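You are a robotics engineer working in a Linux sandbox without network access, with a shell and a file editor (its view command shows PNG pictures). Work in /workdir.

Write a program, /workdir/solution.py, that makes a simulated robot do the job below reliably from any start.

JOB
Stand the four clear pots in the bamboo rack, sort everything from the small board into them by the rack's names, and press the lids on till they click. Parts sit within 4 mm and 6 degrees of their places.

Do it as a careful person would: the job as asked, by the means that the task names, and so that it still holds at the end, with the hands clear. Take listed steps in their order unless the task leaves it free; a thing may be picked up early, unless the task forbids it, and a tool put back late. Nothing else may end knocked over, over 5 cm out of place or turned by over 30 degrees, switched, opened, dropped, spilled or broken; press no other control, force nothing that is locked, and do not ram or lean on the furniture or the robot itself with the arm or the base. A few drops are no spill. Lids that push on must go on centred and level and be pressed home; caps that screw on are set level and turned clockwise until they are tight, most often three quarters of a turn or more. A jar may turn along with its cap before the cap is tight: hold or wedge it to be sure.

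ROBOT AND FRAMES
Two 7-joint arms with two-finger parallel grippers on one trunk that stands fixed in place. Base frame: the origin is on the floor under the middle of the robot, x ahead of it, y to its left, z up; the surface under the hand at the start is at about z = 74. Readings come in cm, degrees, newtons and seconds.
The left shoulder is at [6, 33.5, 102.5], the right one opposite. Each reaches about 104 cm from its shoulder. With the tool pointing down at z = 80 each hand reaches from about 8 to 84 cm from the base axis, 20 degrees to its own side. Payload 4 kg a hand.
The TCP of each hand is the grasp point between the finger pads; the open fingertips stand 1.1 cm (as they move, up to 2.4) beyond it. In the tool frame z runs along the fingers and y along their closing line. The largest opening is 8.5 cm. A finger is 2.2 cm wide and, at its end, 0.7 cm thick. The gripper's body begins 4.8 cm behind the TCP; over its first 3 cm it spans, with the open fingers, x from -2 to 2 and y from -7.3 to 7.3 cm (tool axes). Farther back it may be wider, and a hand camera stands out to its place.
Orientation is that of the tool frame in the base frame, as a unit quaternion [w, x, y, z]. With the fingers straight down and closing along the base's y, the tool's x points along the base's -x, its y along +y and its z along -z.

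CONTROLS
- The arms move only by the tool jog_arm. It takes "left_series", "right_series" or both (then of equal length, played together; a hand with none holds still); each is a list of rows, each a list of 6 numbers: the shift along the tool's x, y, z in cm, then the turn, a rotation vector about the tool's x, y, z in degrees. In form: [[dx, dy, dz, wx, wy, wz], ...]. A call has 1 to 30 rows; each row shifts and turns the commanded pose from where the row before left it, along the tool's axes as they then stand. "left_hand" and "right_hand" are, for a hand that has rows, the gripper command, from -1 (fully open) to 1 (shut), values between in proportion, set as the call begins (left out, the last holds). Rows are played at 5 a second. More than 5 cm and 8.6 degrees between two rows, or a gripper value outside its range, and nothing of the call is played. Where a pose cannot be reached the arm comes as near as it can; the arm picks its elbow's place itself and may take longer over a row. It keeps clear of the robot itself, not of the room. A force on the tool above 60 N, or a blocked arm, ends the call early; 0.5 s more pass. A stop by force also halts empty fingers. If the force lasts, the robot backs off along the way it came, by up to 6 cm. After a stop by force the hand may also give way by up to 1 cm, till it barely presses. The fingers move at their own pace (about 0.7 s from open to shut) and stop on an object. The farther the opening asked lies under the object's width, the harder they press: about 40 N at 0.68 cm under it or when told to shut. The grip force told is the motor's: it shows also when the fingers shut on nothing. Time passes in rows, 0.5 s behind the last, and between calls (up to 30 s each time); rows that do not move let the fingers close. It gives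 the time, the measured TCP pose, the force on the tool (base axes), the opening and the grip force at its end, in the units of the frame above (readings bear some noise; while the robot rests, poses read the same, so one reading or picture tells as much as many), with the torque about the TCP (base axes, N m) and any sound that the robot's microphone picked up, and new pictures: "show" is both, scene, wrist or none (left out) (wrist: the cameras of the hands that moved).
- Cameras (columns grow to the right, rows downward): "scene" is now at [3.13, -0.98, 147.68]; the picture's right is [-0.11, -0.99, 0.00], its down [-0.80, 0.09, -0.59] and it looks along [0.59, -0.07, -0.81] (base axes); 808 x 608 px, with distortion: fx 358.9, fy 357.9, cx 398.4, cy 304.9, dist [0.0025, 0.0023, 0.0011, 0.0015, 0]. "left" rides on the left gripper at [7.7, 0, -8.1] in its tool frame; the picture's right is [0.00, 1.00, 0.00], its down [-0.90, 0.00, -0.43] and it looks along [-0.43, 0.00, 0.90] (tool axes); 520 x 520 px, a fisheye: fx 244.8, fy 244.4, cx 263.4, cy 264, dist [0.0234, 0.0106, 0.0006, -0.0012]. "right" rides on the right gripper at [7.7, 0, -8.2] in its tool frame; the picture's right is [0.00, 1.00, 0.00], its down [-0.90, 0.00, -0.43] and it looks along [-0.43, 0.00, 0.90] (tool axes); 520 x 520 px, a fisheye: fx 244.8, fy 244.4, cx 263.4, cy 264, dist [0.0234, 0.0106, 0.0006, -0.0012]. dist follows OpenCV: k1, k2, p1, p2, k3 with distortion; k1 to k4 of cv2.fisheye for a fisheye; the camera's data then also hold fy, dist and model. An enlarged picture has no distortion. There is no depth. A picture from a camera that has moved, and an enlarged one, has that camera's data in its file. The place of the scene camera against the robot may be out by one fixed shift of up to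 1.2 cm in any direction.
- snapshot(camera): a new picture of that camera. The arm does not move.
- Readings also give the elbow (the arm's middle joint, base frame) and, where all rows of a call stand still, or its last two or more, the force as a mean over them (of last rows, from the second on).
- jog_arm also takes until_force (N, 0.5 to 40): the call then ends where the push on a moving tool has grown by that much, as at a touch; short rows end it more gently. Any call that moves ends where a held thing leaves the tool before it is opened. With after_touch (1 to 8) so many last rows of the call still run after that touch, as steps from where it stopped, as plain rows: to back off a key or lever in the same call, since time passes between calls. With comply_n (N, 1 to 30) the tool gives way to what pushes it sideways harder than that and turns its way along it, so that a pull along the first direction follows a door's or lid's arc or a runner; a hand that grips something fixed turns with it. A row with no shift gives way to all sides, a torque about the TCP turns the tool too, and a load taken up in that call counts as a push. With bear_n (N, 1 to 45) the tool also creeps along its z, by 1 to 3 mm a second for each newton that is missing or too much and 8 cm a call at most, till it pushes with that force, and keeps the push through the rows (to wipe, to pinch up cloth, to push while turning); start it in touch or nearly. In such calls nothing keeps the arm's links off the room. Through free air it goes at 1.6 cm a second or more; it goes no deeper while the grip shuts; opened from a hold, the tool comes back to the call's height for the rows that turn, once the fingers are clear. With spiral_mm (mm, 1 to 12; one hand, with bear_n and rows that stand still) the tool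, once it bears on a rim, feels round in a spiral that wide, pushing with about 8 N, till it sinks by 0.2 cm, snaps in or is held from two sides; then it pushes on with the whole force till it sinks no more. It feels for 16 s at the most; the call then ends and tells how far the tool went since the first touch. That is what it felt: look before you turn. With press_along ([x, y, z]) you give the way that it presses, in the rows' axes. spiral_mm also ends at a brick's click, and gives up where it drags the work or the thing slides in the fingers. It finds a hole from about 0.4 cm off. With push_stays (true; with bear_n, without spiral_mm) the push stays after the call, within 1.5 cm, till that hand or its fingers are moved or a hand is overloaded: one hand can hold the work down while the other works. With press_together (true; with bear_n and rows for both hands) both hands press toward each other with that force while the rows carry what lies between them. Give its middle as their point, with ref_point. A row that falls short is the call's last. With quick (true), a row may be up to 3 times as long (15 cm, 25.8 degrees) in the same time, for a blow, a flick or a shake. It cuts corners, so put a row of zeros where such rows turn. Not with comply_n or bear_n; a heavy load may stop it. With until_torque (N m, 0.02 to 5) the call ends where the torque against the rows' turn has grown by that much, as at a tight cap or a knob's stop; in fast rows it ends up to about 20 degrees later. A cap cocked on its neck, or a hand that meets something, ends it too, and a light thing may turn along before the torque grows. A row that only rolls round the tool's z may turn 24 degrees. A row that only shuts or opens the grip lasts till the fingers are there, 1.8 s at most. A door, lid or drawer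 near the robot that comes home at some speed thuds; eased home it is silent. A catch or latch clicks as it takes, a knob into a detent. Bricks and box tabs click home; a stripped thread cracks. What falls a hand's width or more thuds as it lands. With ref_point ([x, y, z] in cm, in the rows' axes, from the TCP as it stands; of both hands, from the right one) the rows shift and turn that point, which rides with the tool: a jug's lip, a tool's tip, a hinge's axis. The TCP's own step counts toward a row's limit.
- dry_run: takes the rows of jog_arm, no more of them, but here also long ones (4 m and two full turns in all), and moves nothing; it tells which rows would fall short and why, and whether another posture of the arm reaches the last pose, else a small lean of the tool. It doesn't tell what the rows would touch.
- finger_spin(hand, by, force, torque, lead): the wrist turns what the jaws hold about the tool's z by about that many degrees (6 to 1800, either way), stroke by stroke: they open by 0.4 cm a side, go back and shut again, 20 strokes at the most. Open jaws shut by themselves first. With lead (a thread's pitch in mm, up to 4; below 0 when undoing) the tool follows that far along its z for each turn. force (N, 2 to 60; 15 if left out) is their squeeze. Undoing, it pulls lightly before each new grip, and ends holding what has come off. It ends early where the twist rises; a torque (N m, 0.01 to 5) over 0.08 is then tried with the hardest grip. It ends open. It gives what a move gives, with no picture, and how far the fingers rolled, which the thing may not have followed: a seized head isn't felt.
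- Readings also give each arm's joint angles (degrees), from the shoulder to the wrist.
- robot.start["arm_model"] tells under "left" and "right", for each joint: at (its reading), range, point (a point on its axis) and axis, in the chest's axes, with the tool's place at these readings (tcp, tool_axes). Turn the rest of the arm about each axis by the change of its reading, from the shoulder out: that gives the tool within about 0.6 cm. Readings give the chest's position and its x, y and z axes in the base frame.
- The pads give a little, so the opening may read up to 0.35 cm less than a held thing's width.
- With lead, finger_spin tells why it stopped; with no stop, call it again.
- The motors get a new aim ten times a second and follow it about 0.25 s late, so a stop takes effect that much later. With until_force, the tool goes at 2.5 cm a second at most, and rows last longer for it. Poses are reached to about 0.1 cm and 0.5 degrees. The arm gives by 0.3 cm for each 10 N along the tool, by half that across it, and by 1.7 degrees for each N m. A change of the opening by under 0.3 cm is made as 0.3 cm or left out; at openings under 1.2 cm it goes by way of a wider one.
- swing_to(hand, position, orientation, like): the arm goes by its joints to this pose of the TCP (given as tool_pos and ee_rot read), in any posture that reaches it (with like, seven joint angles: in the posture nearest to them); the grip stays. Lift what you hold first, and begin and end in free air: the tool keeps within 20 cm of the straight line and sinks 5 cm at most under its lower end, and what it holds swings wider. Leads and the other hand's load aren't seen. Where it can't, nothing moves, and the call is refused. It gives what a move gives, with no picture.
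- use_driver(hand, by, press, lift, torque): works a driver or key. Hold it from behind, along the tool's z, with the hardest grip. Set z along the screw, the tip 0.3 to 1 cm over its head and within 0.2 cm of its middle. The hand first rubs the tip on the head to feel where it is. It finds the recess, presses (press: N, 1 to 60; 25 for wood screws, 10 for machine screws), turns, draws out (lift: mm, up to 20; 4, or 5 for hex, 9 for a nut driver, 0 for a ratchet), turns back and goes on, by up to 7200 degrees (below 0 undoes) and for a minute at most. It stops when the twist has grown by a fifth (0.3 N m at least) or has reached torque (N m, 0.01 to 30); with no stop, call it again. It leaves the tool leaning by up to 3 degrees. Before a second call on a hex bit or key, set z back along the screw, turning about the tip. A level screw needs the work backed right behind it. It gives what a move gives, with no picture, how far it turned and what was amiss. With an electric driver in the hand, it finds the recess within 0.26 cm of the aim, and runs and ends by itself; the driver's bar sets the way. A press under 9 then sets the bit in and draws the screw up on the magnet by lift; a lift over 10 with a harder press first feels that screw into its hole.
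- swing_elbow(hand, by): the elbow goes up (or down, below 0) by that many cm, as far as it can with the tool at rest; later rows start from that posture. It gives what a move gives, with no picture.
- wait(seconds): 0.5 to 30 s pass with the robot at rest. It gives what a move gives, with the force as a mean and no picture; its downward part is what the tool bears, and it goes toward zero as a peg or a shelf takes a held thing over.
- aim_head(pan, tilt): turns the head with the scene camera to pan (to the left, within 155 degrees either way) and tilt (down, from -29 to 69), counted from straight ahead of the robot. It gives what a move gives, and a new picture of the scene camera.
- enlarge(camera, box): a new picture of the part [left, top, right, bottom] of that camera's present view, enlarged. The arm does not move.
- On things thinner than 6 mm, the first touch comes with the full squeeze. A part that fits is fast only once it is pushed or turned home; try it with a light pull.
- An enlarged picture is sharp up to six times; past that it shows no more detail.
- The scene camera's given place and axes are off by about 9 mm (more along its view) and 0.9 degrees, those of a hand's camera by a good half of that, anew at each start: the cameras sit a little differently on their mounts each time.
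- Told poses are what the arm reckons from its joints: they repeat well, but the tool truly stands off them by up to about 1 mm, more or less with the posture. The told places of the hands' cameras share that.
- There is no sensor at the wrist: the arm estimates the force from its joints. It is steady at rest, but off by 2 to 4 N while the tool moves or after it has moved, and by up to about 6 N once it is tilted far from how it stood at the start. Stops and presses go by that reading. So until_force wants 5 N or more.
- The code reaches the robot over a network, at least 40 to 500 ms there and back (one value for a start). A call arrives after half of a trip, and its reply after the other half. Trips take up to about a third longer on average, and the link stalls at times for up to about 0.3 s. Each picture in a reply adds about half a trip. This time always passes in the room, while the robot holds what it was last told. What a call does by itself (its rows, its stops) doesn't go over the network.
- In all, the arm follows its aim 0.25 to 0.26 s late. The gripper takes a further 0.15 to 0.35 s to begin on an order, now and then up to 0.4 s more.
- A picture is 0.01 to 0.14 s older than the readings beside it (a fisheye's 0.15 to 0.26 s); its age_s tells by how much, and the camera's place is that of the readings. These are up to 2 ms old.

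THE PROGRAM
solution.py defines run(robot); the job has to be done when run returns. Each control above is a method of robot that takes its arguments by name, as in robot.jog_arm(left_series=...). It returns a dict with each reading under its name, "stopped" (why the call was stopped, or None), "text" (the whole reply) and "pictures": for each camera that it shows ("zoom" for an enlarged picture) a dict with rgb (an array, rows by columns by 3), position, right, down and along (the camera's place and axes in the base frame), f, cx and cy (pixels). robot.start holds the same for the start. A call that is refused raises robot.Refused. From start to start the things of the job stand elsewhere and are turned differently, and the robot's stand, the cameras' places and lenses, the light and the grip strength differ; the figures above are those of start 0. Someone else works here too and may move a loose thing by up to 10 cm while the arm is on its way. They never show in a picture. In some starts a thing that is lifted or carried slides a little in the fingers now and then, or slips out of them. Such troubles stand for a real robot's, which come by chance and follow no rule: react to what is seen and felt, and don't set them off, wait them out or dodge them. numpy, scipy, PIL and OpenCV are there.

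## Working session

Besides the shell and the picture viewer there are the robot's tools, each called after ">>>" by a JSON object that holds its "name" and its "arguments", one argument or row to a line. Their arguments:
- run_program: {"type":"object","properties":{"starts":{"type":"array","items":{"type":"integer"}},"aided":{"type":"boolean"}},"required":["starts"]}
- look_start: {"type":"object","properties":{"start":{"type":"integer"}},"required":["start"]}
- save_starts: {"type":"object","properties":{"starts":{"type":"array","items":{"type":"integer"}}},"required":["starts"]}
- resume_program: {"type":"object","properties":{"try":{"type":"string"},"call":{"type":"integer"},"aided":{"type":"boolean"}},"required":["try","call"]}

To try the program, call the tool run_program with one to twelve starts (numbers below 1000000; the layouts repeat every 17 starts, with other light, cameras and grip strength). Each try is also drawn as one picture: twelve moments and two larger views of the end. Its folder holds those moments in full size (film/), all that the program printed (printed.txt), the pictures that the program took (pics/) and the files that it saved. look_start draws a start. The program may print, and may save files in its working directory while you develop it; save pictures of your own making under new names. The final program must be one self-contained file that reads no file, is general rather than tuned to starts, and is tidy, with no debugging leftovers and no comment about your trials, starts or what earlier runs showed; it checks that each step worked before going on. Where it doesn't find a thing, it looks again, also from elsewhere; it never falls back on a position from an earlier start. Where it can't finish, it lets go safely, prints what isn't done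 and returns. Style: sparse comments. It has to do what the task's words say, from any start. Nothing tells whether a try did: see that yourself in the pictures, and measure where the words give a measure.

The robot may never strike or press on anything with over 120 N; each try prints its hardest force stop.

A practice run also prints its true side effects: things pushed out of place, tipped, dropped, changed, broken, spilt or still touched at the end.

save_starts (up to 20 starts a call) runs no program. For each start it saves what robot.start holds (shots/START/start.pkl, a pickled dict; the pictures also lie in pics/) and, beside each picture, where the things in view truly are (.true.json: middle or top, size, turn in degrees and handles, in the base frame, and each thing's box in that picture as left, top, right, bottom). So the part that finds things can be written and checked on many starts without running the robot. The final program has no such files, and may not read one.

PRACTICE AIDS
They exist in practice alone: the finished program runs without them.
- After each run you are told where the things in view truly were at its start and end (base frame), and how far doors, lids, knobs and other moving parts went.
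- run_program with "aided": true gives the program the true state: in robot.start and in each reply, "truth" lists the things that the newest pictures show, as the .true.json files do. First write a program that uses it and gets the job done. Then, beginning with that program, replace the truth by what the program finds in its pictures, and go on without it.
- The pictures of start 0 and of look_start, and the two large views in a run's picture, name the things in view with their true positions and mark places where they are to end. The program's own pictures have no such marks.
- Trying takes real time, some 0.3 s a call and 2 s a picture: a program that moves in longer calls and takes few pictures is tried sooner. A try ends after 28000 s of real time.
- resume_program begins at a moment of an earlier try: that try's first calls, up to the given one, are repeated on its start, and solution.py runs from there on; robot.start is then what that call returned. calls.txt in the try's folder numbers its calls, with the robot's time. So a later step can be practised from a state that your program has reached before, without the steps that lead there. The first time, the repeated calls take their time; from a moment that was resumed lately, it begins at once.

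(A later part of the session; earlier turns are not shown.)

>>> {"name": "run_program", "arguments": {
  "starts": [51,52,53,54,55,56,57,58,59,60,61,62],
  "aided": true
}}

```text
start 51: the program ran to its end; ended at 938 s after 332 calls; force stops 0; side effects: none; picture: runs/029_start51/film.png
truly, at the start (base frame, cm): bamboo prep rack middle [60.9, -12.9, 75.0], turned -80.0 degrees; prep pot middle [42.0, 6.4, 76.7], turned -80.0 degrees; prep pot middle [44.5, -7.8, 76.7], turned -178.0 degrees; prep pot middle [43.0, -19.6, 76.7], turned 93.0 degrees; prep pot middle [40.0, -31.6, 76.7], turned 3.0 degrees; small peeled onion middle [64.5, 30.3, 75.6], turned 104.0 degrees; small peeled onion middle [43.8, 37.2, 75.6], turned 28.0 degrees; small peeled onion middle [60.0, 9.9, 75.5], turned 70.0 degrees; small jalapeno middle [57.0, 35.8, 75.1], turned -157.0 degrees; small jalapeno middle [54.0, 22.7, 76.4], turned 123.0 degrees; thyme bunch middle [38.4, 29.8, 74.9], turned -142.0 degrees; scallion bunch middle [39.8, 19.2, 76.4], turned -26.0 degrees; prep pot lid middle [45.3, -45.3, 75.6], turned -107.0 degrees; prep pot lid middle [61.9, -44.3, 75.6], turned 74.0 degrees; prep pot lid middle [76.1, -45.3, 75.6], turned 167.0 degrees; prep pot lid middle [85.2, 21.9, 75.6], turned -103.0 degrees
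truly, at the end (base frame, cm): bamboo prep rack middle [61.1, -12.9, 75.0], turned -80.0 degrees; prep pot middle [59.6, 2.3, 77.3], turned -106.0 degrees; prep pot middle [61.4, -7.6, 77.3], turned 173.0 degrees; prep pot middle [63.1, -17.7, 77.3], turned 93.0 degrees; prep pot middle [64.9, -27.8, 77.3], turned -99.0 degrees; small peeled onion middle [59.4, 0.0, 76.6], turned 164.0 degrees; small jalapeno middle [59.6, -6.4, 75.7], turned 76.0 degrees; small jalapeno middle [62.8, -7.9, 76.1], turned 47.0 degrees; thyme bunch middle [63.5, -17.4, 75.9], turned 29.0 degrees; scallion bunch middle [65.0, -28.4, 76.2], turned 36.0 degrees; prep pot lid middle [61.4, -7.6, 81.1], turned -127.0 degrees; prep pot lid middle [63.1, -17.7, 81.1], turned 64.0 degrees; prep pot lid middle [64.9, -27.8, 81.1], turned -123.0 degrees; prep pot lid middle [59.6, 2.3, 81.1], turned -81.0 degrees; white pizza box lid flap middle [54.8, 42.4, 74.1], turned to 0.0 degrees (shut 90.0, open 0.0); white pizza box lid middle [54.8, 53.5, 74.1], turned to 0.0 degrees (shut 90.0, open 0.0)
truly, parts that move: white pizza box lid flap turns from 90 (shut) to 0 (open) degrees: 0 at the start, 0 to 0 on the way, 0 at the end; white pizza box lid turns from 90 (shut) to 0 (open) degrees: 0 at the start, 0 to 0 on the way, 0 at the end
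Setback: the pot slipped out of the fingers.
Setback: the pot has to be tried afresh.
Setback: the onion slipped out of the fingers.
Setback: the onion has to be tried afresh.
Setback: the jalapeno slipped out of the fingers.
Setback: the jalapeno has to be tried afresh.
Setback: the lid slipped out of the fingers.
Setback: the lid has to be tried afresh.
The pots stand in the rack, filled and closed.
calls 332 t=936.8 real 2295s cpu 322s

start 52: the program ran to its end; ended at 1012 s after 370 calls; force stops 0; side effects: none; picture: runs/029_start52/film.png
truly, at the start (base frame, cm): bamboo prep rack middle [65.5, -5.8, 75.0], turned -90.0 degrees; prep pot middle [50.8, 9.6, 76.7], turned -91.0 degrees; prep pot middle [50.8, -2.2, 76.7], turned -94.0 degrees; prep pot middle [48.7, -14.0, 76.7], turned -89.0 degrees; prep pot middle [47.0, -26.3, 76.7], turned -96.0 degrees; small peeled onion middle [63.7, 43.2, 75.6], turned 97.0 degrees; small peeled onion middle [68.1, 28.3, 75.6], turned 58.0 degrees; small peeled onion middle [75.3, 20.8, 75.6], turned -78.0 degrees; small jalapeno middle [54.6, 42.8, 75.0], turned -39.0 degrees; small jalapeno middle [55.4, 23.4, 76.4], turned 37.0 degrees; thyme bunch middle [68.0, 36.3, 74.9], turned 23.0 degrees; scallion bunch middle [48.7, 23.5, 76.4], turned -128.0 degrees; prep pot lid middle [48.2, -39.7, 75.6], turned -117.0 degrees; prep pot lid middle [63.1, -40.3, 75.6], turned -97.0 degrees; prep pot lid middle [85.9, -38.1, 75.6], turned 98.0 degrees; prep pot lid middle [88.5, 30.1, 75.6], turned 171.0 degrees
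truly, at the end (base frame, cm): bamboo prep rack middle [65.7, -5.7, 75.0], turned -90.0 degrees; prep pot middle [67.0, 9.6, 77.3], turned -63.0 degrees; prep pot middle [67.0, -0.5, 77.3], turned -114.0 degrees; prep pot middle [66.9, -10.8, 77.3], turned -117.0 degrees; prep pot middle [66.9, -21.0, 77.3], turned -105.0 degrees; small peeled onion middle [64.9, 8.6, 76.6], turned 86.0 degrees; small jalapeno middle [66.1, -0.5, 76.0], turned -122.0 degrees; small jalapeno middle [67.7, -0.7, 75.8], turned 70.0 degrees; thyme bunch middle [67.5, -11.1, 75.9], turned 92.0 degrees; scallion bunch middle [67.0, -21.3, 76.0], turned -135.0 degrees; prep pot lid middle [66.9, -10.8, 81.1], turned -138.0 degrees; prep pot lid middle [66.9, -21.0, 81.1], turned -87.0 degrees; prep pot lid middle [67.0, -0.5, 81.1], turned 179.0 degrees; prep pot lid middle [67.0, 9.6, 81.1], turned 101.0 degrees; white pizza box lid flap middle [59.8, 47.4, 74.1], turned to 0.0 degrees (shut 90.0, open 0.0); white pizza box right lid wing middle [49.2, 58.2, 74.1], turned to 0.0 degrees (shut 90.0, open 0.0)
truly, parts that move: white pizza box lid flap turns from 90 (shut) to 0 (open) degrees: 0 at the start, 0 to 0 on the way, 0 at the end; white pizza box right lid wing turns from 90 (shut) to 0 (open) degrees: 0 at the start, 0 to 0 on the way, 0 at the end
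Setback: the onion slipped out of the fingers.
Setback: the onion has to be tried afresh.
Setback: the jalapeno slipped out of the fingers.
Setback: the jalapeno has to be tried afresh.
Setback: the jalapeno is not where it was seen.
Setback: the jalapeno is not where it was seen.
Setback: the jalapeno is not where it was seen.
Setback: the lid slipped out of the fingers.
Setback: the lid has to be tried afresh.
The pots stand in the rack, filled and closed.
calls 370 t=1010.8 real 2342s cpu 334s

start 53: the program ran to its end; ended at 1216 s after 464 calls; force stops 0; side effects: prep onion0 on the floor; picture: runs/029_start53/film.png
truly, at the start (base frame, cm): bamboo prep rack middle [58.1, -19.0, 75.0], turned -90.0 degrees; prep pot middle [43.9, 0.1, 76.7], turned -179.0 degrees; prep pot middle [43.7, -11.5, 76.7], turned -81.0 degrees; prep pot middle [42.6, -23.8, 76.7], turned -88.0 degrees; prep pot middle [42.9, -37.5, 76.7], turned -67.0 degrees; small peeled onion middle [38.9, 30.8, 75.6], turned 152.0 degrees; small peeled onion middle [78.5, 12.5, 75.6], turned 165.0 degrees; small peeled onion middle [73.0, 10.1, 75.6], turned -20.0 degrees; small jalapeno middle [70.0, 3.1, 75.0], turned 95.0 degrees; small jalapeno middle [37.8, 22.6, 75.1], turned -139.0 degrees; thyme bunch middle [52.8, 33.6, 75.1], turned 85.0 degrees; scallion bunch middle [41.4, 13.0, 76.4], turned -82.0 degrees; prep pot lid middle [38.3, -50.9, 75.6], turned 98.0 degrees; prep pot lid middle [56.5, -49.2, 75.6], turned -168.0 degrees; prep pot lid middle [76.8, -46.6, 75.6], turned 27.0 degrees; prep pot lid middle [76.7, 24.7, 75.6], turned 67.0 degrees
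truly, at the end (base frame, cm): bamboo prep rack middle [58.2, -18.9, 75.0], turned -90.0 degrees; prep pot middle [59.3, -3.5, 77.3], turned 149.0 degrees; prep pot middle [59.5, -13.9, 77.3], turned -90.0 degrees; prep pot middle [59.5, -24.0, 77.3], turned -98.0 degrees; prep pot middle [59.7, -34.2, 77.3], turned -66.0 degrees; small peeled onion middle [38.8, 6.0, 1.6], turned 21.0 degrees; small peeled onion middle [59.3, -5.0, 76.7], turned 105.0 degrees; small peeled onion middle [60.6, -2.0, 76.6], turned 9.0 degrees; small jalapeno middle [58.9, -12.0, 75.8], turned -16.0 degrees; small jalapeno middle [59.9, -14.4, 76.1], turned -179.0 degrees; thyme bunch middle [59.9, -24.2, 75.9], turned 91.0 degrees; scallion bunch middle [60.1, -33.7, 76.0], turned -166.0 degrees; prep pot lid middle [59.7, -34.2, 81.1], turned 137.0 degrees; prep pot lid middle [59.5, -24.0, 81.1], turned -158.0 degrees; prep pot lid middle [59.5, -13.9, 81.1], turned 100.0 degrees; prep pot lid middle [76.7, 24.7, 75.6], turned 67.0 degrees
Setback: the onion slipped out of the fingers.
Setback: the onion has to be tried afresh.
Setback: no further onion is in sight.
Setback: no further onion is in sight.
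Setback: no further onion is in sight.
Setback: no further onion is in sight.
Setback: no further onion is in sight.
Setback: the jalapeno slipped out of the fingers.
Setback: the jalapeno has to be tried afresh.
Setback: the lid slipped out of the fingers.
Setback: the lid has to be tried afresh.
Not done: sorting the onion, the lid for onion.
calls 464 t=1214.5 real 2464s cpu 383s

start 54: the program ran to its end; ended at 837 s after 345 calls; force stops 0; side effects: none; picture: runs/029_start54/film.png
truly, at the start (base frame, cm): bamboo prep rack middle [66.7, -5.9, 75.0], turned -92.0 degrees; prep pot middle [47.8, 12.9, 76.7], turned -100.0 degrees; prep pot middle [50.1, -0.7, 76.7], turned -164.0 degrees; prep pot middle [49.4, -14.3, 76.7], turned -87.0 degrees; prep pot middle [49.1, -26.0, 76.7], turned -88.0 degrees; small peeled onion middle [52.4, 43.1, 75.6], turned 109.0 degrees; small peeled onion middle [75.8, 36.8, 75.6], turned -18.0 degrees; small peeled onion middle [67.8, 27.1, 75.6], turned 135.0 degrees; small jalapeno middle [44.4, 39.0, 76.4], turned -95.0 degrees; small jalapeno middle [55.5, 26.9, 76.4], turned 43.0 degrees; thyme bunch middle [68.2, 36.2, 74.9], turned -79.0 degrees; scallion bunch middle [46.2, 28.1, 76.4], turned 54.0 degrees; prep pot lid middle [47.0, -39.7, 75.6], turned 126.0 degrees; prep pot lid middle [65.1, -39.3, 75.6], turned -88.0 degrees; prep pot lid middle [84.6, -33.6, 75.6], turned -95.0 degrees; prep pot lid middle [81.9, 25.6, 75.6], turned 130.0 degrees
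truly, at the end (base frame, cm): bamboo prep rack middle [66.9, -5.9, 75.0], turned -92.0 degrees; prep pot middle [68.6, 9.3, 77.3], turned -84.0 degrees; prep pot middle [68.3, -0.7, 77.3], turned 177.0 degrees; prep pot middle [68.0, -10.8, 77.3], turned -116.0 degrees; prep pot middle [67.7, -21.2, 77.3], turned -133.0 degrees; small peeled onion middle [69.2, 7.1, 76.6], turned 90.0 degrees; small peeled onion middle [67.5, 10.3, 76.6], turned 75.0 degrees; small jalapeno middle [66.2, -1.6, 76.1], turned -94.0 degrees; small jalapeno middle [69.0, -0.5, 75.7], turned -79.0 degrees; thyme bunch middle [68.6, -10.7, 75.9], turned -93.0 degrees; scallion bunch middle [68.1, -21.8, 76.0], turned 44.0 degrees; prep pot lid middle [67.7, -21.2, 81.1], turned 76.0 degrees; prep pot lid middle [68.0, -10.8, 81.1], turned -64.0 degrees; prep pot lid middle [68.3, -0.7, 81.1], turned -63.0 degrees; prep pot lid middle [68.6, 9.3, 81.1], turned 80.0 degrees; white pizza box lid flap middle [59.8, 47.4, 74.1], turned to 0.0 degrees (shut 90.0, open 0.0)
truly, parts that move: white pizza box lid flap turns from 90 (shut) to 0 (open) degrees: 0 at the start, 0 to 0 on the way, 0 at the end; white pizza box right lid wing turns from 90 (shut) to 0 (open) degrees: 0 at the start, 0 to 0 on the way, 0 at the end
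Setback: the pot slipped out of the fingers.
Setback: the pot has to be tried afresh.
Setback: the fingers did not get hold of the pot.
Setback: the pot slipped out of the fingers.
Setback: the pot has to be tried afresh.
Setback: the onion slipped out of the fingers.
Setback: the onion has to be tried afresh.
Setback: the jalapeno slipped out of the fingers.
Setback: the jalapeno has to be tried afresh.
Setback: the lid slipped out of the fingers.
Setback: the lid has to be tried afresh.
The pots stand in the rack, filled and closed.
calls 345 t=836.6 real 2099s cpu 274s

start 55: the program ran to its end; ended at 872 s after 323 calls; force stops 0; side effects: none; picture: runs/029_start55/film.png
truly, at the start (base frame, cm): bamboo prep rack middle [55.3, -15.8, 75.0], turned -102.0 degrees; prep pot middle [38.2, 1.2, 76.7], turned -91.0 degrees; prep pot middle [37.3, -10.1, 76.7], turned -84.0 degrees; prep pot middle [37.8, -22.1, 76.7], turned -87.0 degrees; prep pot middle [37.3, -38.5, 76.7], turned -85.0 degrees; small peeled onion middle [54.1, 30.4, 75.6], turned 85.0 degrees; small peeled onion middle [70.0, 23.1, 75.6], turned -110.0 degrees; small peeled onion middle [61.9, 24.2, 75.6], turned 171.0 degrees; small jalapeno middle [53.0, 18.0, 76.4], turned -33.0 degrees; small jalapeno middle [44.0, 10.5, 76.4], turned 87.0 degrees; thyme bunch middle [36.0, 26.2, 76.3], turned 114.0 degrees; scallion bunch middle [33.1, 11.6, 75.2], turned -112.0 degrees; prep pot lid middle [38.8, -52.5, 75.6], turned 75.0 degrees; prep pot lid middle [51.5, -45.8, 75.6], turned -87.0 degrees; prep pot lid middle [64.7, -48.6, 75.6], turned -170.0 degrees; prep pot lid middle [74.0, 13.4, 75.6], turned 174.0 degrees
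truly, at the end (base frame, cm): bamboo prep rack middle [55.3, -15.8, 75.0], turned -102.0 degrees; prep pot middle [59.7, -1.1, 77.3], turned -120.0 degrees; prep pot middle [57.5, -10.8, 77.3], turned -95.0 degrees; prep pot middle [55.5, -20.9, 77.3], turned -94.0 degrees; prep pot middle [53.4, -30.8, 77.3], turned -135.0 degrees; small peeled onion middle [57.4, -1.0, 76.6], turned -140.0 degrees; small jalapeno middle [58.3, -12.0, 75.7], turned 62.0 degrees; small jalapeno middle [57.4, -8.7, 76.1], turned -24.0 degrees; thyme bunch middle [55.4, -21.1, 75.9], turned 30.0 degrees; scallion bunch middle [54.1, -30.4, 76.2], turned -142.0 degrees; prep pot lid middle [53.4, -30.8, 81.1], turned 74.0 degrees; prep pot lid middle [57.5, -10.8, 81.1], turned -103.0 degrees; prep pot lid middle [55.5, -20.9, 81.1], turned 180.0 degrees; prep pot lid middle [59.7, -1.1, 81.1], turned 124.0 degrees; white pizza box lid middle [49.8, 48.5, 74.1], turned to 0.0 degrees (shut 90.0, open 0.0); white pizza box lid flap middle [49.8, 37.4, 74.1], turned to 0.0 degrees (shut 90.0, open 0.0)
truly, parts that move: white pizza box lid turns from 90 (shut) to 0 (open) degrees: 0 at the start, 0 to 0 on the way, 0 at the end; white pizza box lid flap turns from 90 (shut) to 0 (open) degrees: 0 at the start, 0 to 0 on the way, 0 at the end
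Setback: the pot slipped out of the fingers.
Setback: the pot has to be tried afresh.
Setback: the onion slipped out of the fingers.
Setback: the onion has to be tried afresh.
Setback: the jalapeno slipped out of the fingers.
Setback: the jalapeno has to be tried afresh.
Setback: the lid slipped out of the fingers.
Setback: the lid has to be tried afresh.
The pots stand in the rack, filled and closed.
calls 323 t=871.8 real 2301s cpu 348s

start 56: the program ran to its end; ended at 851 s after 309 calls; force stops 0; side effects: none; picture: runs/029_start56/film.png
truly, at the start (base frame, cm): bamboo prep rack middle [58.0, -4.5, 75.0], turned -92.0 degrees; prep pot middle [41.9, 10.9, 76.7], turned -94.0 degrees; prep pot middle [42.1, -1.3, 76.7], turned -83.0 degrees; prep pot middle [42.5, -12.9, 76.7], turned -91.0 degrees; prep pot middle [40.3, -28.6, 76.7], turned 96.0 degrees; small peeled onion middle [78.3, 21.7, 75.6], turned -36.0 degrees; small peeled onion middle [68.9, 15.6, 75.6], turned -92.0 degrees; small peeled onion middle [56.4, 25.9, 77.0], turned 138.0 degrees; small jalapeno middle [60.5, 44.6, 75.0], turned -63.0 degrees; small jalapeno middle [46.6, 22.6, 76.4], turned 35.0 degrees; thyme bunch middle [35.5, 33.7, 74.9], turned 28.0 degrees; scallion bunch middle [36.5, 23.2, 75.8], turned -43.0 degrees; prep pot lid middle [41.7, -42.4, 75.6], turned -139.0 degrees; prep pot lid middle [55.9, -38.5, 75.6], turned 72.0 degrees; prep pot lid middle [71.2, -43.1, 75.6], turned -35.0 degrees; prep pot lid middle [77.5, 33.5, 75.6], turned 151.0 degrees
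truly, at the end (base frame, cm): bamboo prep rack middle [58.0, -4.5, 75.0], turned -92.0 degrees; prep pot middle [59.9, 10.7, 77.3], turned -57.0 degrees; prep pot middle [59.5, 0.7, 77.3], turned -115.0 degrees; prep pot middle [59.1, -9.7, 77.3], turned -98.0 degrees; prep pot middle [58.7, -19.7, 77.3], turned 85.0 degrees; small peeled onion middle [58.8, 12.1, 76.6], turned 23.0 degrees; small peeled onion middle [59.0, 8.8, 76.6], turned 72.0 degrees; small jalapeno middle [58.6, 0.7, 76.0], turned -93.0 degrees; small jalapeno middle [60.9, 2.4, 76.0], turned -83.0 degrees; thyme bunch middle [59.4, -9.5, 75.9], turned 45.0 degrees; scallion bunch middle [58.6, -19.9, 76.0], turned -136.0 degrees; prep pot lid middle [58.7, -19.7, 81.1], turned -168.0 degrees; prep pot lid middle [59.5, 0.7, 81.1], turned 52.0 degrees; prep pot lid middle [59.1, -9.7, 81.1], turned -68.0 degrees; prep pot lid middle [59.9, 10.7, 81.1], turned -169.0 degrees; white pizza box lid flap middle [54.8, 47.6, 74.2], turned to -0.0 degrees (shut 90.0, open 0.0)
truly, parts that move: white pizza box lid flap turns from 90 (shut) to 0 (open) degrees: -0 at the start, -0 to -0 on the way, -0 at the end; white pizza box right lid wing turns from 90 (shut) to 0 (open) degrees: -0 at the start, -0 to -0 on the way, -0 at the end
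Setback: the pot slipped out of the fingers.
Setback: the pot has to be tried afresh.
Setback: the onion slipped out of the fingers.
Setback: the onion has to be tried afresh.
Setback: the jalapeno slipped out of the fingers.
Setback: the jalapeno has to be tried afresh.
Setback: the lid slipped out of the fingers.
Setback: the lid has to be tried afresh.
The pots stand in the rack, filled and closed.
calls 309 t=850.6 real 2249s cpu 320s

start 57: the program ran to its end; ended at 789 s after 310 calls; force stops 0; side effects: none; picture: runs/029_start57/film.png
truly, at the start (base frame, cm): bamboo prep rack middle [65.5, -12.8, 75.0], turned -95.0 degrees; prep pot middle [48.6, 5.1, 76.7], turned -82.0 degrees; prep pot middle [49.5, -7.3, 76.7], turned -93.0 degrees; prep pot middle [49.1, -18.8, 76.7], turned -91.0 degrees; prep pot middle [48.1, -30.6, 76.7], turned -91.0 degrees; small peeled onion middle [82.7, 21.3, 75.6], turned 123.0 degrees; small peeled onion middle [62.4, 13.8, 77.0], turned -53.0 degrees; small peeled onion middle [48.3, 26.5, 77.0], turned -2.0 degrees; small jalapeno middle [76.4, 31.5, 75.0], turned -94.0 degrees; small jalapeno middle [49.9, 37.0, 75.0], turned -123.0 degrees; thyme bunch middle [66.2, 36.8, 74.9], turned -24.0 degrees; scallion bunch middle [46.5, 19.5, 76.4], turned 103.0 degrees; prep pot lid middle [47.8, -42.7, 75.6], turned -83.0 degrees; prep pot lid middle [63.6, -45.4, 75.6], turned -67.0 degrees; prep pot lid middle [84.5, -41.9, 75.6], turned 123.0 degrees; prep pot lid middle [73.7, 21.6, 75.6], turned -84.0 degrees
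truly, at the end (base frame, cm): bamboo prep rack middle [65.8, -12.8, 75.0], turned -96.0 degrees; prep pot middle [68.5, 2.1, 77.3], turned -71.0 degrees; prep pot middle [67.5, -7.9, 77.3], turned -125.0 degrees; prep pot middle [66.5, -18.0, 77.3], turned -107.0 degrees; prep pot middle [65.6, -28.1, 77.3], turned -102.0 degrees; small peeled onion middle [67.1, 1.2, 76.6], turned 51.0 degrees; small jalapeno middle [68.0, -6.8, 76.0], turned -77.0 degrees; small jalapeno middle [68.3, -9.9, 76.0], turned -115.0 degrees; thyme bunch middle [66.8, -17.8, 75.9], turned -134.0 degrees; scallion bunch middle [65.9, -27.8, 76.0], turned 30.0 degrees; prep pot lid middle [66.5, -18.0, 81.1], turned -76.0 degrees; prep pot lid middle [65.6, -28.1, 81.1], turned -117.0 degrees; prep pot lid middle [67.5, -7.9, 81.1], turned -156.0 degrees; prep pot lid middle [68.5, 2.1, 81.1], turned -83.0 degrees; white pizza box right lid wing middle [49.2, 53.2, 74.1], turned to 0.0 degrees (shut 90.0, open 0.0); white pizza box lid flap middle [59.8, 42.4, 74.1], turned to 0.0 degrees (shut 90.0, open 0.0)
truly, parts that move: white pizza box right lid wing turns from 90 (shut) to 0 (open) degrees: 0 at the start, 0 to 0 on the way, 0 at the end; white pizza box lid flap turns from 90 (shut) to 0 (open) degrees: 0 at the start, 0 to 0 on the way, 0 at the end
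Setback: the onion slipped out of the fingers.
Setback: the onion has to be tried afresh.
Setback: the jalapeno slipped out of the fingers.
Setback: the jalapeno has to be tried afresh.
Setback: the lid slipped out of the fingers.
Setback: the lid has to be tried afresh.
The pots stand in the rack, filled and closed.
calls 310 t=788.1 real 1898s cpu 227s

start 58: the program ran to its end; ended at 934 s after 345 calls; force stops 0; side effects: none; picture: runs/029_start58/film.png
truly, at the start (base frame, cm): bamboo prep rack middle [57.0, -10.8, 75.0], turned -92.0 degrees; prep pot middle [43.3, 4.9, 76.7], turned -88.0 degrees; prep pot middle [42.4, -6.8, 76.7], turned -85.0 degrees; prep pot middle [42.6, -19.0, 76.7], turned -88.0 degrees; prep pot middle [41.8, -30.1, 76.7], turned -88.0 degrees; small peeled onion middle [59.5, 25.3, 77.0], turned 48.0 degrees; small peeled onion middle [60.6, 38.5, 75.6], turned 124.0 degrees; small peeled onion middle [68.1, -9.5, 75.6], turned -84.0 degrees; small jalapeno middle [53.3, 24.5, 76.4], turned -180.0 degrees; small jalapeno middle [73.4, 29.6, 75.0], turned 49.0 degrees; thyme bunch middle [41.2, 22.0, 76.3], turned -53.0 degrees; scallion bunch middle [50.0, 38.5, 75.2], turned -115.0 degrees; prep pot lid middle [41.8, -43.9, 75.6], turned -84.0 degrees; prep pot lid middle [55.1, -39.9, 75.6], turned -86.0 degrees; prep pot lid middle [70.9, -42.6, 75.6], turned 17.0 degrees; prep pot lid middle [75.8, 16.5, 75.6], turned -169.0 degrees
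truly, at the end (base frame, cm): bamboo prep rack middle [57.1, -10.7, 75.0], turned -92.0 degrees; prep pot middle [58.9, 4.4, 77.3], turned -123.0 degrees; prep pot middle [58.6, -5.6, 77.3], turned -95.0 degrees; prep pot middle [58.1, -15.8, 77.3], turned -130.0 degrees; prep pot middle [57.8, -26.0, 77.3], turned -98.0 degrees; small peeled onion middle [59.6, 2.5, 76.6], turned 132.0 degrees; small peeled onion middle [56.7, 4.9, 76.6], turned 179.0 degrees; small jalapeno middle [59.4, -4.5, 76.0], turned -104.0 degrees; small jalapeno middle [56.8, -5.6, 75.7], turned 114.0 degrees; thyme bunch middle [58.3, -15.5, 75.9], turned -155.0 degrees; scallion bunch middle [57.8, -25.5, 76.0], turned -135.0 degrees; prep pot lid middle [57.8, -26.0, 81.1], turned -91.0 degrees; prep pot lid middle [58.6, -5.6, 81.1], turned -131.0 degrees; prep pot lid middle [58.1, -15.8, 81.1], turned 17.0 degrees; prep pot lid middle [58.9, 4.4, 81.1], turned -130.0 degrees; white pizza box lid flap middle [54.6, 42.4, 74.2], turned to -0.0 degrees (shut 90.0, open 0.0)
truly, parts that move: white pizza box lid flap turns from 90 (shut) to 0 (open) degrees: -0 at the start, -0 to -0 on the way, -0 at the end; white pizza box lid turns from 90 (shut) to 0 (open) degrees: 0 at the start, 0 to 0 on the way, 0 at the end
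Setback: the pot slipped out of the fingers.
Setback: the pot has to be tried afresh.
Setback: the onion does not show in its pot.
Setback: the onion has to be tried afresh.
Setback: the onion slipped out of the fingers.
Setback: the onion has to be tried afresh.
Setback: the jalapeno slipped out of the fingers.
Setback: the jalapeno has to be tried afresh.
Setback: the lid slipped out of the fingers.
Setback: the lid has to be tried afresh.
The pots stand in the rack, filled and closed.
calls 345 t=932.9 real 2319s cpu 354s

start 59: the program ran to its end; ended at 903 s after 323 calls; force stops 0; side effects: none; picture: runs/029_start59/film.png
truly, at the start (base frame, cm): bamboo prep rack middle [56.7, -9.2, 75.0], turned -89.0 degrees; prep pot middle [40.8, 6.3, 76.7], turned -84.0 degrees; prep pot middle [42.3, -6.8, 76.7], turned -98.0 degrees; prep pot middle [43.5, -18.2, 76.7], turned -90.0 degrees; prep pot middle [39.9, -31.1, 76.7], turned 84.0 degrees; small peeled onion middle [53.8, 38.6, 75.6], turned 114.0 degrees; small peeled onion middle [68.4, 6.2, 75.6], turned 31.0 degrees; small peeled onion middle [61.0, 36.7, 75.6], turned 27.0 degrees; small jalapeno middle [44.7, 28.4, 76.4], turned -42.0 degrees; small jalapeno middle [46.5, 36.3, 75.0], turned 20.0 degrees; thyme bunch middle [66.8, 29.6, 74.9], turned 172.0 degrees; scallion bunch middle [38.3, 17.8, 76.0], turned 158.0 degrees; prep pot lid middle [45.8, -46.5, 75.6], turned -53.0 degrees; prep pot lid middle [61.2, -45.5, 75.6], turned -153.0 degrees; prep pot lid middle [81.8, -40.5, 75.6], turned 13.0 degrees; prep pot lid middle [80.6, 19.2, 75.6], turned 114.0 degrees
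truly, at the end (base frame, cm): bamboo prep rack middle [56.8, -9.1, 75.0], turned -89.0 degrees; prep pot middle [57.9, 6.2, 77.3], turned -116.0 degrees; prep pot middle [58.0, -4.0, 77.3], turned -101.0 degrees; prep pot middle [58.1, -14.2, 77.3], turned -96.0 degrees; prep pot middle [58.3, -24.4, 77.3], turned 23.0 degrees; small peeled onion middle [59.1, 4.3, 76.6], turned 61.0 degrees; small peeled onion middle [55.9, 6.9, 76.6], turned 125.0 degrees; small jalapeno middle [58.7, -3.6, 75.7], turned -60.0 degrees; small jalapeno middle [56.1, -4.5, 75.7], turned 89.0 degrees; thyme bunch middle [58.4, -14.7, 75.9], turned -121.0 degrees; scallion bunch middle [58.4, -23.9, 76.0], turned 31.0 degrees; prep pot lid middle [58.3, -24.4, 81.1], turned -53.0 degrees; prep pot lid middle [58.1, -14.2, 81.1], turned -133.0 degrees; prep pot lid middle [58.0, -4.0, 81.1], turned 104.0 degrees; prep pot lid middle [57.9, 6.2, 81.1], turned 7.0 degrees; white pizza box lid flap middle [54.8, 42.4, 74.1], turned to 0.0 degrees (shut 90.0, open 0.0)
truly, parts that move: white pizza box lid flap turns from 90 (shut) to 0 (open) degrees: 0 at the start, 0 to 0 on the way, 0 at the end; white pizza box lid turns from 90 (shut) to 0 (open) degrees: 0 at the start, 0 to 0 on the way, 0 at the end
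Setback: the pot slipped out of the fingers.
Setback: the pot has to be tried afresh.
Setback: the onion slipped out of the fingers.
Setback: the onion has to be tried afresh.
Setback: the jalapeno slipped out of the fingers.
Setback: the jalapeno has to be tried afresh.
Setback: the lid slipped out of the fingers.
Setback: the lid has to be tried afresh.
The pots stand in the rack, filled and closed.
calls 323 t=901.4 real 2179s cpu 287s

start 60: the program ran to its end; ended at 867 s after 327 calls; force stops 0; side effects: none; picture: runs/029_start60/film.png
truly, at the start (base frame, cm): bamboo prep rack middle [58.0, -12.0, 75.0], turned -90.0 degrees; prep pot middle [41.8, 5.8, 76.7], turned -180.0 degrees; prep pot middle [43.3, -6.8, 76.7], turned -98.0 degrees; prep pot middle [43.9, -18.3, 76.7], turned -90.0 degrees; prep pot middle [43.1, -32.5, 76.7], turned 129.0 degrees; small peeled onion middle [48.5, 38.7, 75.6], turned 56.0 degrees; small peeled onion middle [60.6, 11.0, 75.6], turned 164.0 degrees; small peeled onion middle [42.8, 35.3, 75.6], turned -101.0 degrees; small jalapeno middle [57.6, 30.8, 76.4], turned -44.0 degrees; small jalapeno middle [65.7, 33.1, 75.0], turned 167.0 degrees; thyme bunch middle [43.7, 27.9, 76.3], turned -142.0 degrees; scallion bunch middle [43.3, 16.9, 76.4], turned 168.0 degrees; prep pot lid middle [43.2, -47.1, 75.6], turned 38.0 degrees; prep pot lid middle [57.8, -41.8, 75.6], turned -98.0 degrees; prep pot lid middle [76.9, -42.2, 75.6], turned -146.0 degrees; prep pot lid middle [82.0, 25.6, 75.6], turned -44.0 degrees
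truly, at the end (base frame, cm): bamboo prep rack middle [58.4, -11.8, 75.0], turned -91.0 degrees; prep pot middle [59.9, 3.4, 77.3], turned 153.0 degrees; prep pot middle [59.8, -6.6, 77.3], turned -136.0 degrees; prep pot middle [59.5, -16.8, 77.3], turned -90.0 degrees; prep pot middle [59.4, -27.0, 77.3], turned 119.0 degrees; small peeled onion middle [59.1, 1.5, 76.6], turned 152.0 degrees; small jalapeno middle [60.9, -5.5, 76.0], turned -103.0 degrees; small jalapeno middle [59.6, -7.6, 75.8], turned -82.0 degrees; thyme bunch middle [59.3, -17.1, 75.9], turned -115.0 degrees; scallion bunch middle [60.1, -26.7, 76.0], turned -149.0 degrees; prep pot lid middle [59.4, -27.0, 81.1], turned -5.0 degrees; prep pot lid middle [59.8, -6.6, 81.1], turned -128.0 degrees; prep pot lid middle [59.5, -16.8, 81.1], turned -76.0 degrees; prep pot lid middle [59.9, 3.4, 81.1], turned -124.0 degrees; white pizza box lid flap middle [54.8, 42.4, 74.1], turned to 0.0 degrees (shut 90.0, open 0.0); white pizza box lid middle [54.8, 53.5, 74.1], turned to 0.0 degrees (shut 90.0, open 0.0)
truly, parts that move: white pizza box lid flap turns from 90 (shut) to 0 (open) degrees: 0 at the start, 0 to 0 on the way, 0 at the end; white pizza box lid turns from 90 (shut) to 0 (open) degrees: 0 at the start, 0 to 0 on the way, 0 at the end
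Setback: the pot slipped out of the fingers.
Setback: the pot has to be tried afresh.
Setback: the onion slipped out of the fingers.
Setback: the onion has to be tried afresh.
Setback: the jalapeno slipped out of the fingers.
Setback: the jalapeno has to be tried afresh.
Setback: the lid slipped out of the fingers.
Setback: the lid has to be tried afresh.
The pots stand in the rack, filled and closed.
calls 327 t=866.0 real 2241s cpu 329s

start 61: the program ran to its end; ended at 811 s after 329 calls; force stops 0; side effects: none; picture: runs/029_start61/film.png
truly, at the start (base frame, cm): bamboo prep rack middle [66.6, -7.8, 75.0], turned -98.0 degrees; prep pot middle [49.4, 10.5, 76.7], turned -95.0 degrees; prep pot middle [47.4, -1.6, 76.7], turned -82.0 degrees; prep pot middle [49.7, -14.1, 76.7], turned -84.0 degrees; prep pot middle [47.6, -27.7, 76.7], turned -91.0 degrees; small peeled onion middle [67.8, 43.8, 75.7], turned -146.0 degrees; small peeled onion middle [62.0, 16.1, 75.6], turned -5.0 degrees; small peeled onion middle [52.9, 40.9, 75.6], turned 134.0 degrees; small jalapeno middle [70.5, 40.1, 75.0], turned 32.0 degrees; small jalapeno middle [55.2, 33.0, 76.4], turned 171.0 degrees; thyme bunch middle [42.6, 38.4, 75.0], turned -178.0 degrees; scallion bunch middle [53.4, 24.2, 76.4], turned -36.0 degrees; prep pot lid middle [46.0, -40.7, 75.6], turned 53.0 degrees; prep pot lid middle [62.0, -37.5, 75.6], turned -15.0 degrees; prep pot lid middle [84.8, -39.6, 75.6], turned -32.0 degrees; prep pot lid middle [75.1, 25.6, 75.6], turned -120.0 degrees
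truly, at the end (base frame, cm): bamboo prep rack middle [66.8, -7.7, 75.0], turned -98.0 degrees; prep pot middle [70.1, 7.2, 77.3], turned -78.0 degrees; prep pot middle [68.7, -2.9, 77.3], turned -104.0 degrees; prep pot middle [67.3, -12.8, 77.3], turned -113.0 degrees; prep pot middle [65.8, -22.9, 77.3], turned -100.0 degrees; small peeled onion middle [71.0, 5.0, 76.6], turned 57.0 degrees; small peeled onion middle [68.5, 7.8, 76.6], turned -167.0 degrees; small jalapeno middle [67.1, -3.2, 75.7], turned 84.0 degrees; small jalapeno middle [70.2, -3.9, 76.1], turned 36.0 degrees; thyme bunch middle [67.1, -13.5, 75.9], turned 90.0 degrees; scallion bunch middle [66.1, -22.1, 76.0], turned -148.0 degrees; prep pot lid middle [65.8, -22.9, 81.1], turned 17.0 degrees; prep pot lid middle [67.3, -12.8, 81.1], turned 6.0 degrees; prep pot lid middle [68.7, -2.9, 81.1], turned 38.0 degrees; prep pot lid middle [70.1, 7.2, 81.1], turned -141.0 degrees; white pizza box lid flap middle [59.8, 47.4, 74.1], turned to 0.0 degrees (shut 90.0, open 0.0)
truly, parts that move: white pizza box lid flap turns from 90 (shut) to 0 (open) degrees: 0 at the start, 0 to 0 on the way, 0 at the end; white pizza box right lid wing turns from 90 (shut) to 0 (open) degrees: 0 at the start, 0 to 0 on the way, 0 at the end
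Setback: the pot slipped out of the fingers.
Setback: the pot has to be tried afresh.
Setback: the onion slipped out of the fingers.
Setback: the onion has to be tried afresh.
Setback: the jalapeno slipped out of the fingers.
Setback: the jalapeno has to be tried afresh.
Setback: the lid slipped out of the fingers.
Setback: the lid has to be tried afresh.
The pots stand in the rack, filled and closed.
calls 329 t=810.1 real 1994s cpu 253s

start 62: the program ran to its end; ended at 925 s after 337 calls; force stops 0; side effects: none; picture: runs/029_start62/film.png
truly, at the start (base frame, cm): bamboo prep rack middle [57.6, -12.7, 75.0], turned -92.0 degrees; prep pot middle [43.5, 6.2, 76.7], turned -90.0 degrees; prep pot middle [42.2, -6.8, 76.7], turned -88.0 degrees; prep pot middle [43.5, -18.2, 76.7], turned -90.0 degrees; prep pot middle [40.9, -30.0, 76.7], turned -23.0 degrees; small peeled onion middle [66.1, 36.0, 75.6], turned -51.0 degrees; small peeled onion middle [59.2, 30.8, 77.0], turned -16.0 degrees; small peeled onion middle [69.3, 6.2, 75.6], turned 93.0 degrees; small jalapeno middle [54.8, 37.9, 74.8], turned -115.0 degrees; small jalapeno middle [54.2, 11.4, 75.1], turned -45.0 degrees; thyme bunch middle [43.3, 35.5, 75.5], turned 14.0 degrees; scallion bunch middle [42.9, 18.1, 76.4], turned -128.0 degrees; prep pot lid middle [42.1, -45.8, 75.6], turned 121.0 degrees; prep pot lid middle [55.6, -42.2, 75.6], turned -85.0 degrees; prep pot lid middle [69.0, -44.0, 75.6], turned -38.0 degrees; prep pot lid middle [70.3, 18.3, 75.6], turned -129.0 degrees
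truly, at the end (base frame, cm): bamboo prep rack middle [57.7, -12.7, 75.0], turned -92.0 degrees; prep pot middle [59.6, 2.4, 77.3], turned -118.0 degrees; prep pot middle [59.1, -7.6, 77.3], turned -98.0 degrees; prep pot middle [58.7, -17.9, 77.3], turned -101.0 degrees; prep pot middle [58.4, -28.0, 77.3], turned -24.0 degrees; small peeled onion middle [57.9, 0.9, 76.6], turned -5.0 degrees; small jalapeno middle [58.0, -8.0, 75.7], turned -46.0 degrees; thyme bunch middle [59.2, -18.1, 75.9], turned 74.0 degrees; scallion bunch middle [58.6, -27.6, 76.0], turned -151.0 degrees; prep pot lid middle [58.4, -28.0, 81.1], turned 99.0 degrees; prep pot lid middle [59.1, -7.6, 81.1], turned -105.0 degrees; prep pot lid middle [58.7, -17.9, 81.1], turned -48.0 degrees; prep pot lid middle [59.6, 2.4, 81.1], turned -119.0 degrees; white pizza box lid flap middle [54.8, 42.4, 74.1], turned to -0.0 degrees (shut 90.0, open 0.0); white pizza box lid middle [54.8, 53.5, 74.2], turned to 0.0 degrees (shut 90.0, open 0.0); white pizza box right lid wing middle [44.2, 53.2, 74.2], turned to 0.0 degrees (shut 90.0, open 0.0)
truly, parts that move: white pizza box lid flap turns from 90 (shut) to 0 (open) degrees: -0 at the start, -0 to -0 on the way, -0 at the end; white pizza box lid turns from 90 (shut) to 0 (open) degrees: 0 at the start, 0 to 0 on the way, 0 at the end; white pizza box right lid wing turns from 90 (shut) to 0 (open) degrees: 0 at the start, 0 to 0 on the way, 0 at the end; white pizza box left lid wing turns from 90 (shut) to 0 (open) degrees: 0 at the start, 0 to 0 on the way, 0 at the end
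Setback: the onion slipped out of the fingers.
Setback: the onion has to be tried afresh.
Setback: the jalapeno slipped out of the fingers.
Setback: the jalapeno has to be tried afresh.
Setback: the fingers did not get hold of the lid.
Setback: the lid slipped out of the fingers.
Setback: the lid has to be tried afresh.
The pots stand in the rack, filled and closed.
calls 337 t=923.6 real 2249s cpu 313s
```

```bash
cd /workdir/dev; python sumr.py '029*' | cut -c1-200
```

```text
== 029s51 332 calls
  onions ['r2.1/-96/z76.6', 'r2.3/-2/z76.7', 'r1.9/119/z76.6']
  presses 20 32 45 45s! 20! 20 32! 20 32! | lid 0.70 0.42 0.40 0.42 | pot 0.59 0.62 0.58 0.55 | pieces -0.09 -0.06 -0.02 0.01 -0.04 0.03
   [79] FAULT drop pot [ 49.34 -31.43  83.68]y-101 5/14
   [83] stand_pot (right, 3) SETBACK the pot slipped out of the fingers
   [129] FAULT drop onion [63.54 26.61 87.21]y169 7/24
   [133] sort_piece (left, 0) SETBACK the onion slipped out of the fingers
   [172] FAULT drop jalapeno [62.02 -7.8  84.3 ]y90r-15p0 27/28
   [176] sort_piece (left, 1) SETBACK the jalapeno slipped out of the fingers
   [249] FAULT drop lid [59.38 20.42 86.08]y159r-0p24 15/28
   [253] press_lid (left, 0) SETBACK the lid slipped out of the fingers
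== 029s52 370 calls
  onions ['r2.1/85/z76.5', 'r2.3/-152/z76.6', 'r2.5/-45/z76.6']
  presses 20 32! 20! 20! 20 32! | lid 0.33 0.27 0.46 0.41 | pot 0.31 0.57 0.48 0.47 | pieces -0.03 -0.07 0.43 -0.01 0.10 -0.05 0.03
   [65] FAULT drop pot [ 62.44 -10.66  83.35]y-90 10/12
   [130] FAULT drop onion [64.28 43.42 87.5 ]y-165 4/29
   [131] HEARD thud
   [134] sort_piece (left, 0) SETBACK the onion slipped out of the fingers
   [174] FAULT drop jalapeno [55.37 22.44 84.67]y-170 11/37
   [178] sort_piece (left, 1) SETBACK the jalapeno slipped out of the fingers
   [187] do (jalapeno, 1) SETBACK the jalapeno is not where it was seen
   [196] do (jalapeno, 1) SETBACK the jalapeno is not where it was seen
   [217] do (jalapeno, 1) SETBACK the jalapeno is not where it was seen
   [321] FAULT drop lid [ 62.08 -18.    86.81]y-53r0p-10 13/18
   [325] press_lid (right, 2) SETBACK the lid slipped out of the fingers
== 029s53 464 calls
  onions ['r22.5/155/z1.6', 'r1.5/-90/z76.7', 'r2.0/49/z76.6']
  presses 20 32! 20 32! 20 32! | lid 0.93 0.39 0.40 | pot 0.63 0.62 0.59 0.53 | pieces 0.07 -0.09 -0.01 0.02 0.01 0.06
   [36] FAULT drop pot [40.96 -2.73 81.36]y-45 1/11
   [124] FAULT drop onion [41.86 25.07 87.21]y101 7/21
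   [126] HEARD thud
   [128] sort_piece (left, 0) SETBACK the onion slipped out of the fingers
   [163] do (onion, 0) SETBACK no further onion is in sight
   [200] do (onion, 0) SETBACK no further onion is in sight
   [236] do (onion, 0) SETBACK no further onion is in sight
   [272] do (onion, 0) SETBACK no further onion is in sight
   [308] do (onion, 0) SETBACK no further onion is in sight
   [322] FAULT drop jalapeno [69.74  3.55 84.27]y140r0p15 3/15
   [326] sort_piece (left, 1) SETBACK the jalapeno slipped out of the fingers
   [432] FAULT drop lid [ 38.43 -50.78  79.85]y-127 1/15
   [436] press_lid (right, 3) SETBACK the lid slipped out of the fingers
== 029s54 345 calls
  onions ['r1.9/-86/z76.6', 'r2.0/27/z76.6', 'r2.4/138/z76.6']
  presses 20 32! 20 32! 20 32! 20 32! | lid 0.26 0.28 0.35 0.32 | pot 0.52 0.58 0.55 | pieces -0.03 -0.04 -0.02 -0.09 0.05 0.02 -0.08
   [37] STOPPED stopped in row 9 (left hand): the held thing left the tool; the commanded pose is now the measured one
   [39] stand_pot (left, 0) SETBACK the pot slipped out of the fingers
   [52] do (pot, 1) SETBACK the fingers did not get hold of the pot
   [93] FAULT drop pot [ 52.66 -23.76  83.56]y-94 6/12
   [97] stand_pot (right, 3) SETBACK the pot slipped out of the fingers
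   [155] FAULT drop onion [55.89 35.27 84.78]y83r-3p-0 7/20
   [159] sort_piece (left, 0) SETBACK the onion slipped out of the fingers
   [186] FAULT drop jalapeno [59.93  0.61 84.84]y104r-0p4 17/29
   [190] sort_piece (left, 1) SETBACK the jalapeno slipped out of the fingers
   [279] FAULT drop lid [ 75.98 -33.75  86.19]y-157r-0p24 7/24
   [280] HEARD thud
   [283] press_lid (right, 1) SETBACK the lid slipped out of the fingers
== 029s55 323 calls
  onions ['r1.8/173/z76.6', 'r2.0/-55/z76.6', 'r2.3/51/z76.6']
  presses 20 32! 20! 20 32! 20! | lid 0.31 0.38 0.35 0.39 | pot 0.39 0.41 0.48 | pieces 0.07 0.04 0.98 -0.07 0.05 0.02
   [68] FAULT drop pot [ 59.59 -21.85  86.05]y-100 12/14
   [72] stand_pot (right, 2) SETBACK the pot slipped out of the fingers
   [131] FAULT drop onion [56.09 16.32 84.68]y129 11/22
   [135] sort_piece (left, 0) SETBACK the onion slipped out of the fingers
   [162] FAULT drop jalapeno [54.92 -7.62 87.09]y-124 18/23
   [166] sort_piece (right, 1) SETBACK the jalapeno slipped out of the fingers
   [261] FAULT drop lid [ 52.96 -37.11  86.11]y-67 7/18
   [265] press_lid (right, 1) SETBACK the lid slipped out of the fingers
== 029s56 309 calls
  onions ['r2.2/17/z76.7', 'r2.4/123/z76.6', 'r1.7/-123/z76.6']
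  presses 20 32! 20! 20! 20 32! | lid 0.43 0.33 0.41 | pot 0.48 0.50 0.47 | pieces -0.03 -0.03 0.01 0.05 0.03 -0.05 0.03
   [36] FAULT drop pot [47.1  12.03 83.52]y75 6/12
   [40] STOPPED stopped in row 6 (left hand): the held thing left the tool; the commanded pose is now the measured one
   [42] stand_pot (left, 0) SETBACK the pot slipped out of the fingers
   [128] FAULT drop onion [77.54 22.16 84.55]y150r0p15 4/14
   [132] sort_piece (left, 0) SETBACK the onion slipped out of the fingers
   [158] FAULT drop jalapeno [46.8  22.84 81.06]y80 1/19
   [162] sort_piece (left, 1) SETBACK the jalapeno slipped out of the fingers
   [267] FAULT drop lid [58.7  -9.44 86.86]y-82r-0p-10 17/18
   [271] press_lid (right, 2) SETBACK the lid slipped out of the fingers
== 029s57 310 calls
  onions ['r2.5/72/z76.5', 'r2.3/-21/z76.7', 'r1.1/-178/z76.7']
  presses 20! 20 32! 20! 20 32! | lid 0.20 0.34 0.41 | pot 0.86 0.47 0.60 0.35 | pieces -0.02 -0.08 -0.04 0.07 -0.09 0.05
   [65] FAULT drop pot [ 45.03 -19.96  81.33]y-75 1/11
   [113] FAULT drop onion [82.41 21.36 79.63]y150r0p30 1/21
   [117] sort_piece (left, 0) SETBACK the onion slipped out of the fingers
   [171] FAULT drop jalapeno [63.79 -8.37 84.6 ]y136r0p11 27/32
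   [175] sort_piece (left, 1) SETBACK the jalapeno slipped out of the fingers
   [268] FAULT drop lid [ 66.29 -18.14  86.59]y-95 15/17
   [272] press_lid (right, 2) SETBACK the lid slipped out of the fingers
== 029s58 345 calls
  onions ['r2.1/-59/z76.6', 'r1.7/152/z76.6', 'r2.4/39/z76.6']
  presses 20 32! 20! 20! 20 32! | lid 0.36 0.45 0.36 0.45 | pot 0.53 0.64 0.65 0.56 | pieces -0.02 0.93 1.05 -0.03 0.01 -0.00 -0.07
   [64] FAULT drop pot [ 46.85 -19.02  83.69]y-90 2/11
   [68] stand_pot (right, 2) SETBACK the pot slipped out of the fingers
   [122] sort_piece (right, 0) SETBACK the onion does not show in its pot
   [135] FAULT drop onion [59.77 25.79 84.6 ]y60 4/14
   [139] sort_piece (left, 0) SETBACK the onion slipped out of the fingers
   [191] FAULT drop jalapeno [69.87 21.4  86.79]y97 8/21
   [195] sort_piece (left, 1) SETBACK the jalapeno slipped out of the fingers
   [283] FAULT drop lid [ 55.32 -37.03  85.93]y-56 5/18
   [287] press_lid (right, 1) SETBACK the lid slipped out of the fingers
== 029s59 323 calls
  onions ['r2.0/-50/z76.6', 'r2.5/43/z76.6', 'r2.3/150/z76.6']
  presses 20 32! 20 32! 20! 20 32! | lid 0.34 0.37 0.40 0.38 | pot 0.47 0.61 0.55 0.61 | pieces 0.04 0.04 0.01 -0.05 -0.13 -0.01
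   [81] FAULT drop pot [ 44.15 -31.17  83.7 ]y-90 3/12
   [85] stand_pot (right, 3) SETBACK the pot slipped out of the fingers
   [143] FAULT drop onion [58.29  4.83 84.56]y105 19/20
   [147] sort_piece (left, 0) SETBACK the onion slipped out of the fingers
   [162] FAULT drop jalapeno [45.91  9.34 87.02]y113 16/33
   [166] sort_piece (left, 1) SETBACK the jalapeno slipped out of the fingers
   [240] FAULT drop lid [65.01 10.85 85.49]y111r-0p18 11/17
   [244] press_lid (left, 0) SETBACK the lid slipped out of the fingers
== 029s60 327 calls
  onions ['r1.9/-124/z76.7', 'r2.4/-14/z76.6', 'r2.3/89/z76.6']
  presses 20 32! 20! 20! 20 32! | lid 0.33 0.37 0.41 0.37 | pot 0.50 0.49 0.53 0.65 | pieces 0.03 0.10 1.51 0.03 -0.07 -0.01 0.04
   [50] FAULT drop pot [39.26 -7.92 83.71]y-75 3/11
   [54] stand_pot (right, 1) SETBACK the pot slipped out of the fingers
   [140] FAULT drop onion [52.98 22.64 87.21]y70 11/21
   [144] sort_piece (left, 0) SETBACK the onion slipped out of the fingers
   [183] FAULT drop jalapeno [48.87 -7.32 86.87]y135 23/30
   [187] sort_piece (left, 1) SETBACK the jalapeno slipped out of the fingers
   [295] FAULT drop lid [ 43.39 -46.77  79.88]y-105r0p-10 1/14
   [299] press_lid (right, 3) SETBACK the lid slipped out of the fingers
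== 029s61 329 calls
  onions ['r1.8/33/z76.5', 'r2.3/-75/z76.6', 'r1.7/163/z76.7']
  presses 20! 20! 20 32! 20! | lid 0.34 0.36 0.37 0.41 | pot 0.45 0.54 0.50 0.53 | pieces 0.03 -0.00 -0.02 -0.08 0.02 0.01 -0.09
   [36] FAULT drop pot [51.58 11.61 83.6 ]y63 5/12
   [40] stand_pot (left, 0) SETBACK the pot slipped out of the fingers
   [128] FAULT drop onion [70.2  15.97 84.66]y65r-0p-12 18/25
   [132] sort_piece (left, 0) SETBACK the onion slipped out of the fingers
   [171] FAULT drop jalapeno [56.27 15.64 86.92]y140r-8p-0 19/42
   [175] sort_piece (left, 1) SETBACK the jalapeno slipped out of the fingers
   [296] FAULT drop lid [ 45.99 -40.72  82.01]y-105 3/14
   [300] press_lid (right, 3) SETBACK the lid slipped out of the fingers
== 029s62 337 calls
  onions ['r2.4/-39/z76.6', 'r2.2/-138/z76.6', 'r2.4/48/z76.6']
  presses 20 32! 20! 20 32! 20 32! | lid 0.43 0.33 0.35 0.39 | pot 0.49 0.66 0.56 0.53 | pieces -0.03 2.32 0.09 0.01 0.04 -0.07
   [64] FAULT drop pot [ 47.88 -18.21  81.41]y-90 1/10
   [111] FAULT drop onion [58.91  1.32 84.75]y60 16/17
   [115] sort_piece (left, 0) SETBACK the onion slipped out of the fingers
   [154] FAULT drop jalapeno [51.58 -0.36 86.81]y-35 9/16
   [158] sort_piece (right, 1) SETBACK the jalapeno slipped out of the fingers
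   [281] do (lid, 3) SETBACK the fingers did not get hold of the lid
   [294] FAULT drop lid [ 48.78 -34.67  86.29]y-78 7/13
   [298] press_lid (right, 3) SETBACK the lid slipped out of the fingers
```

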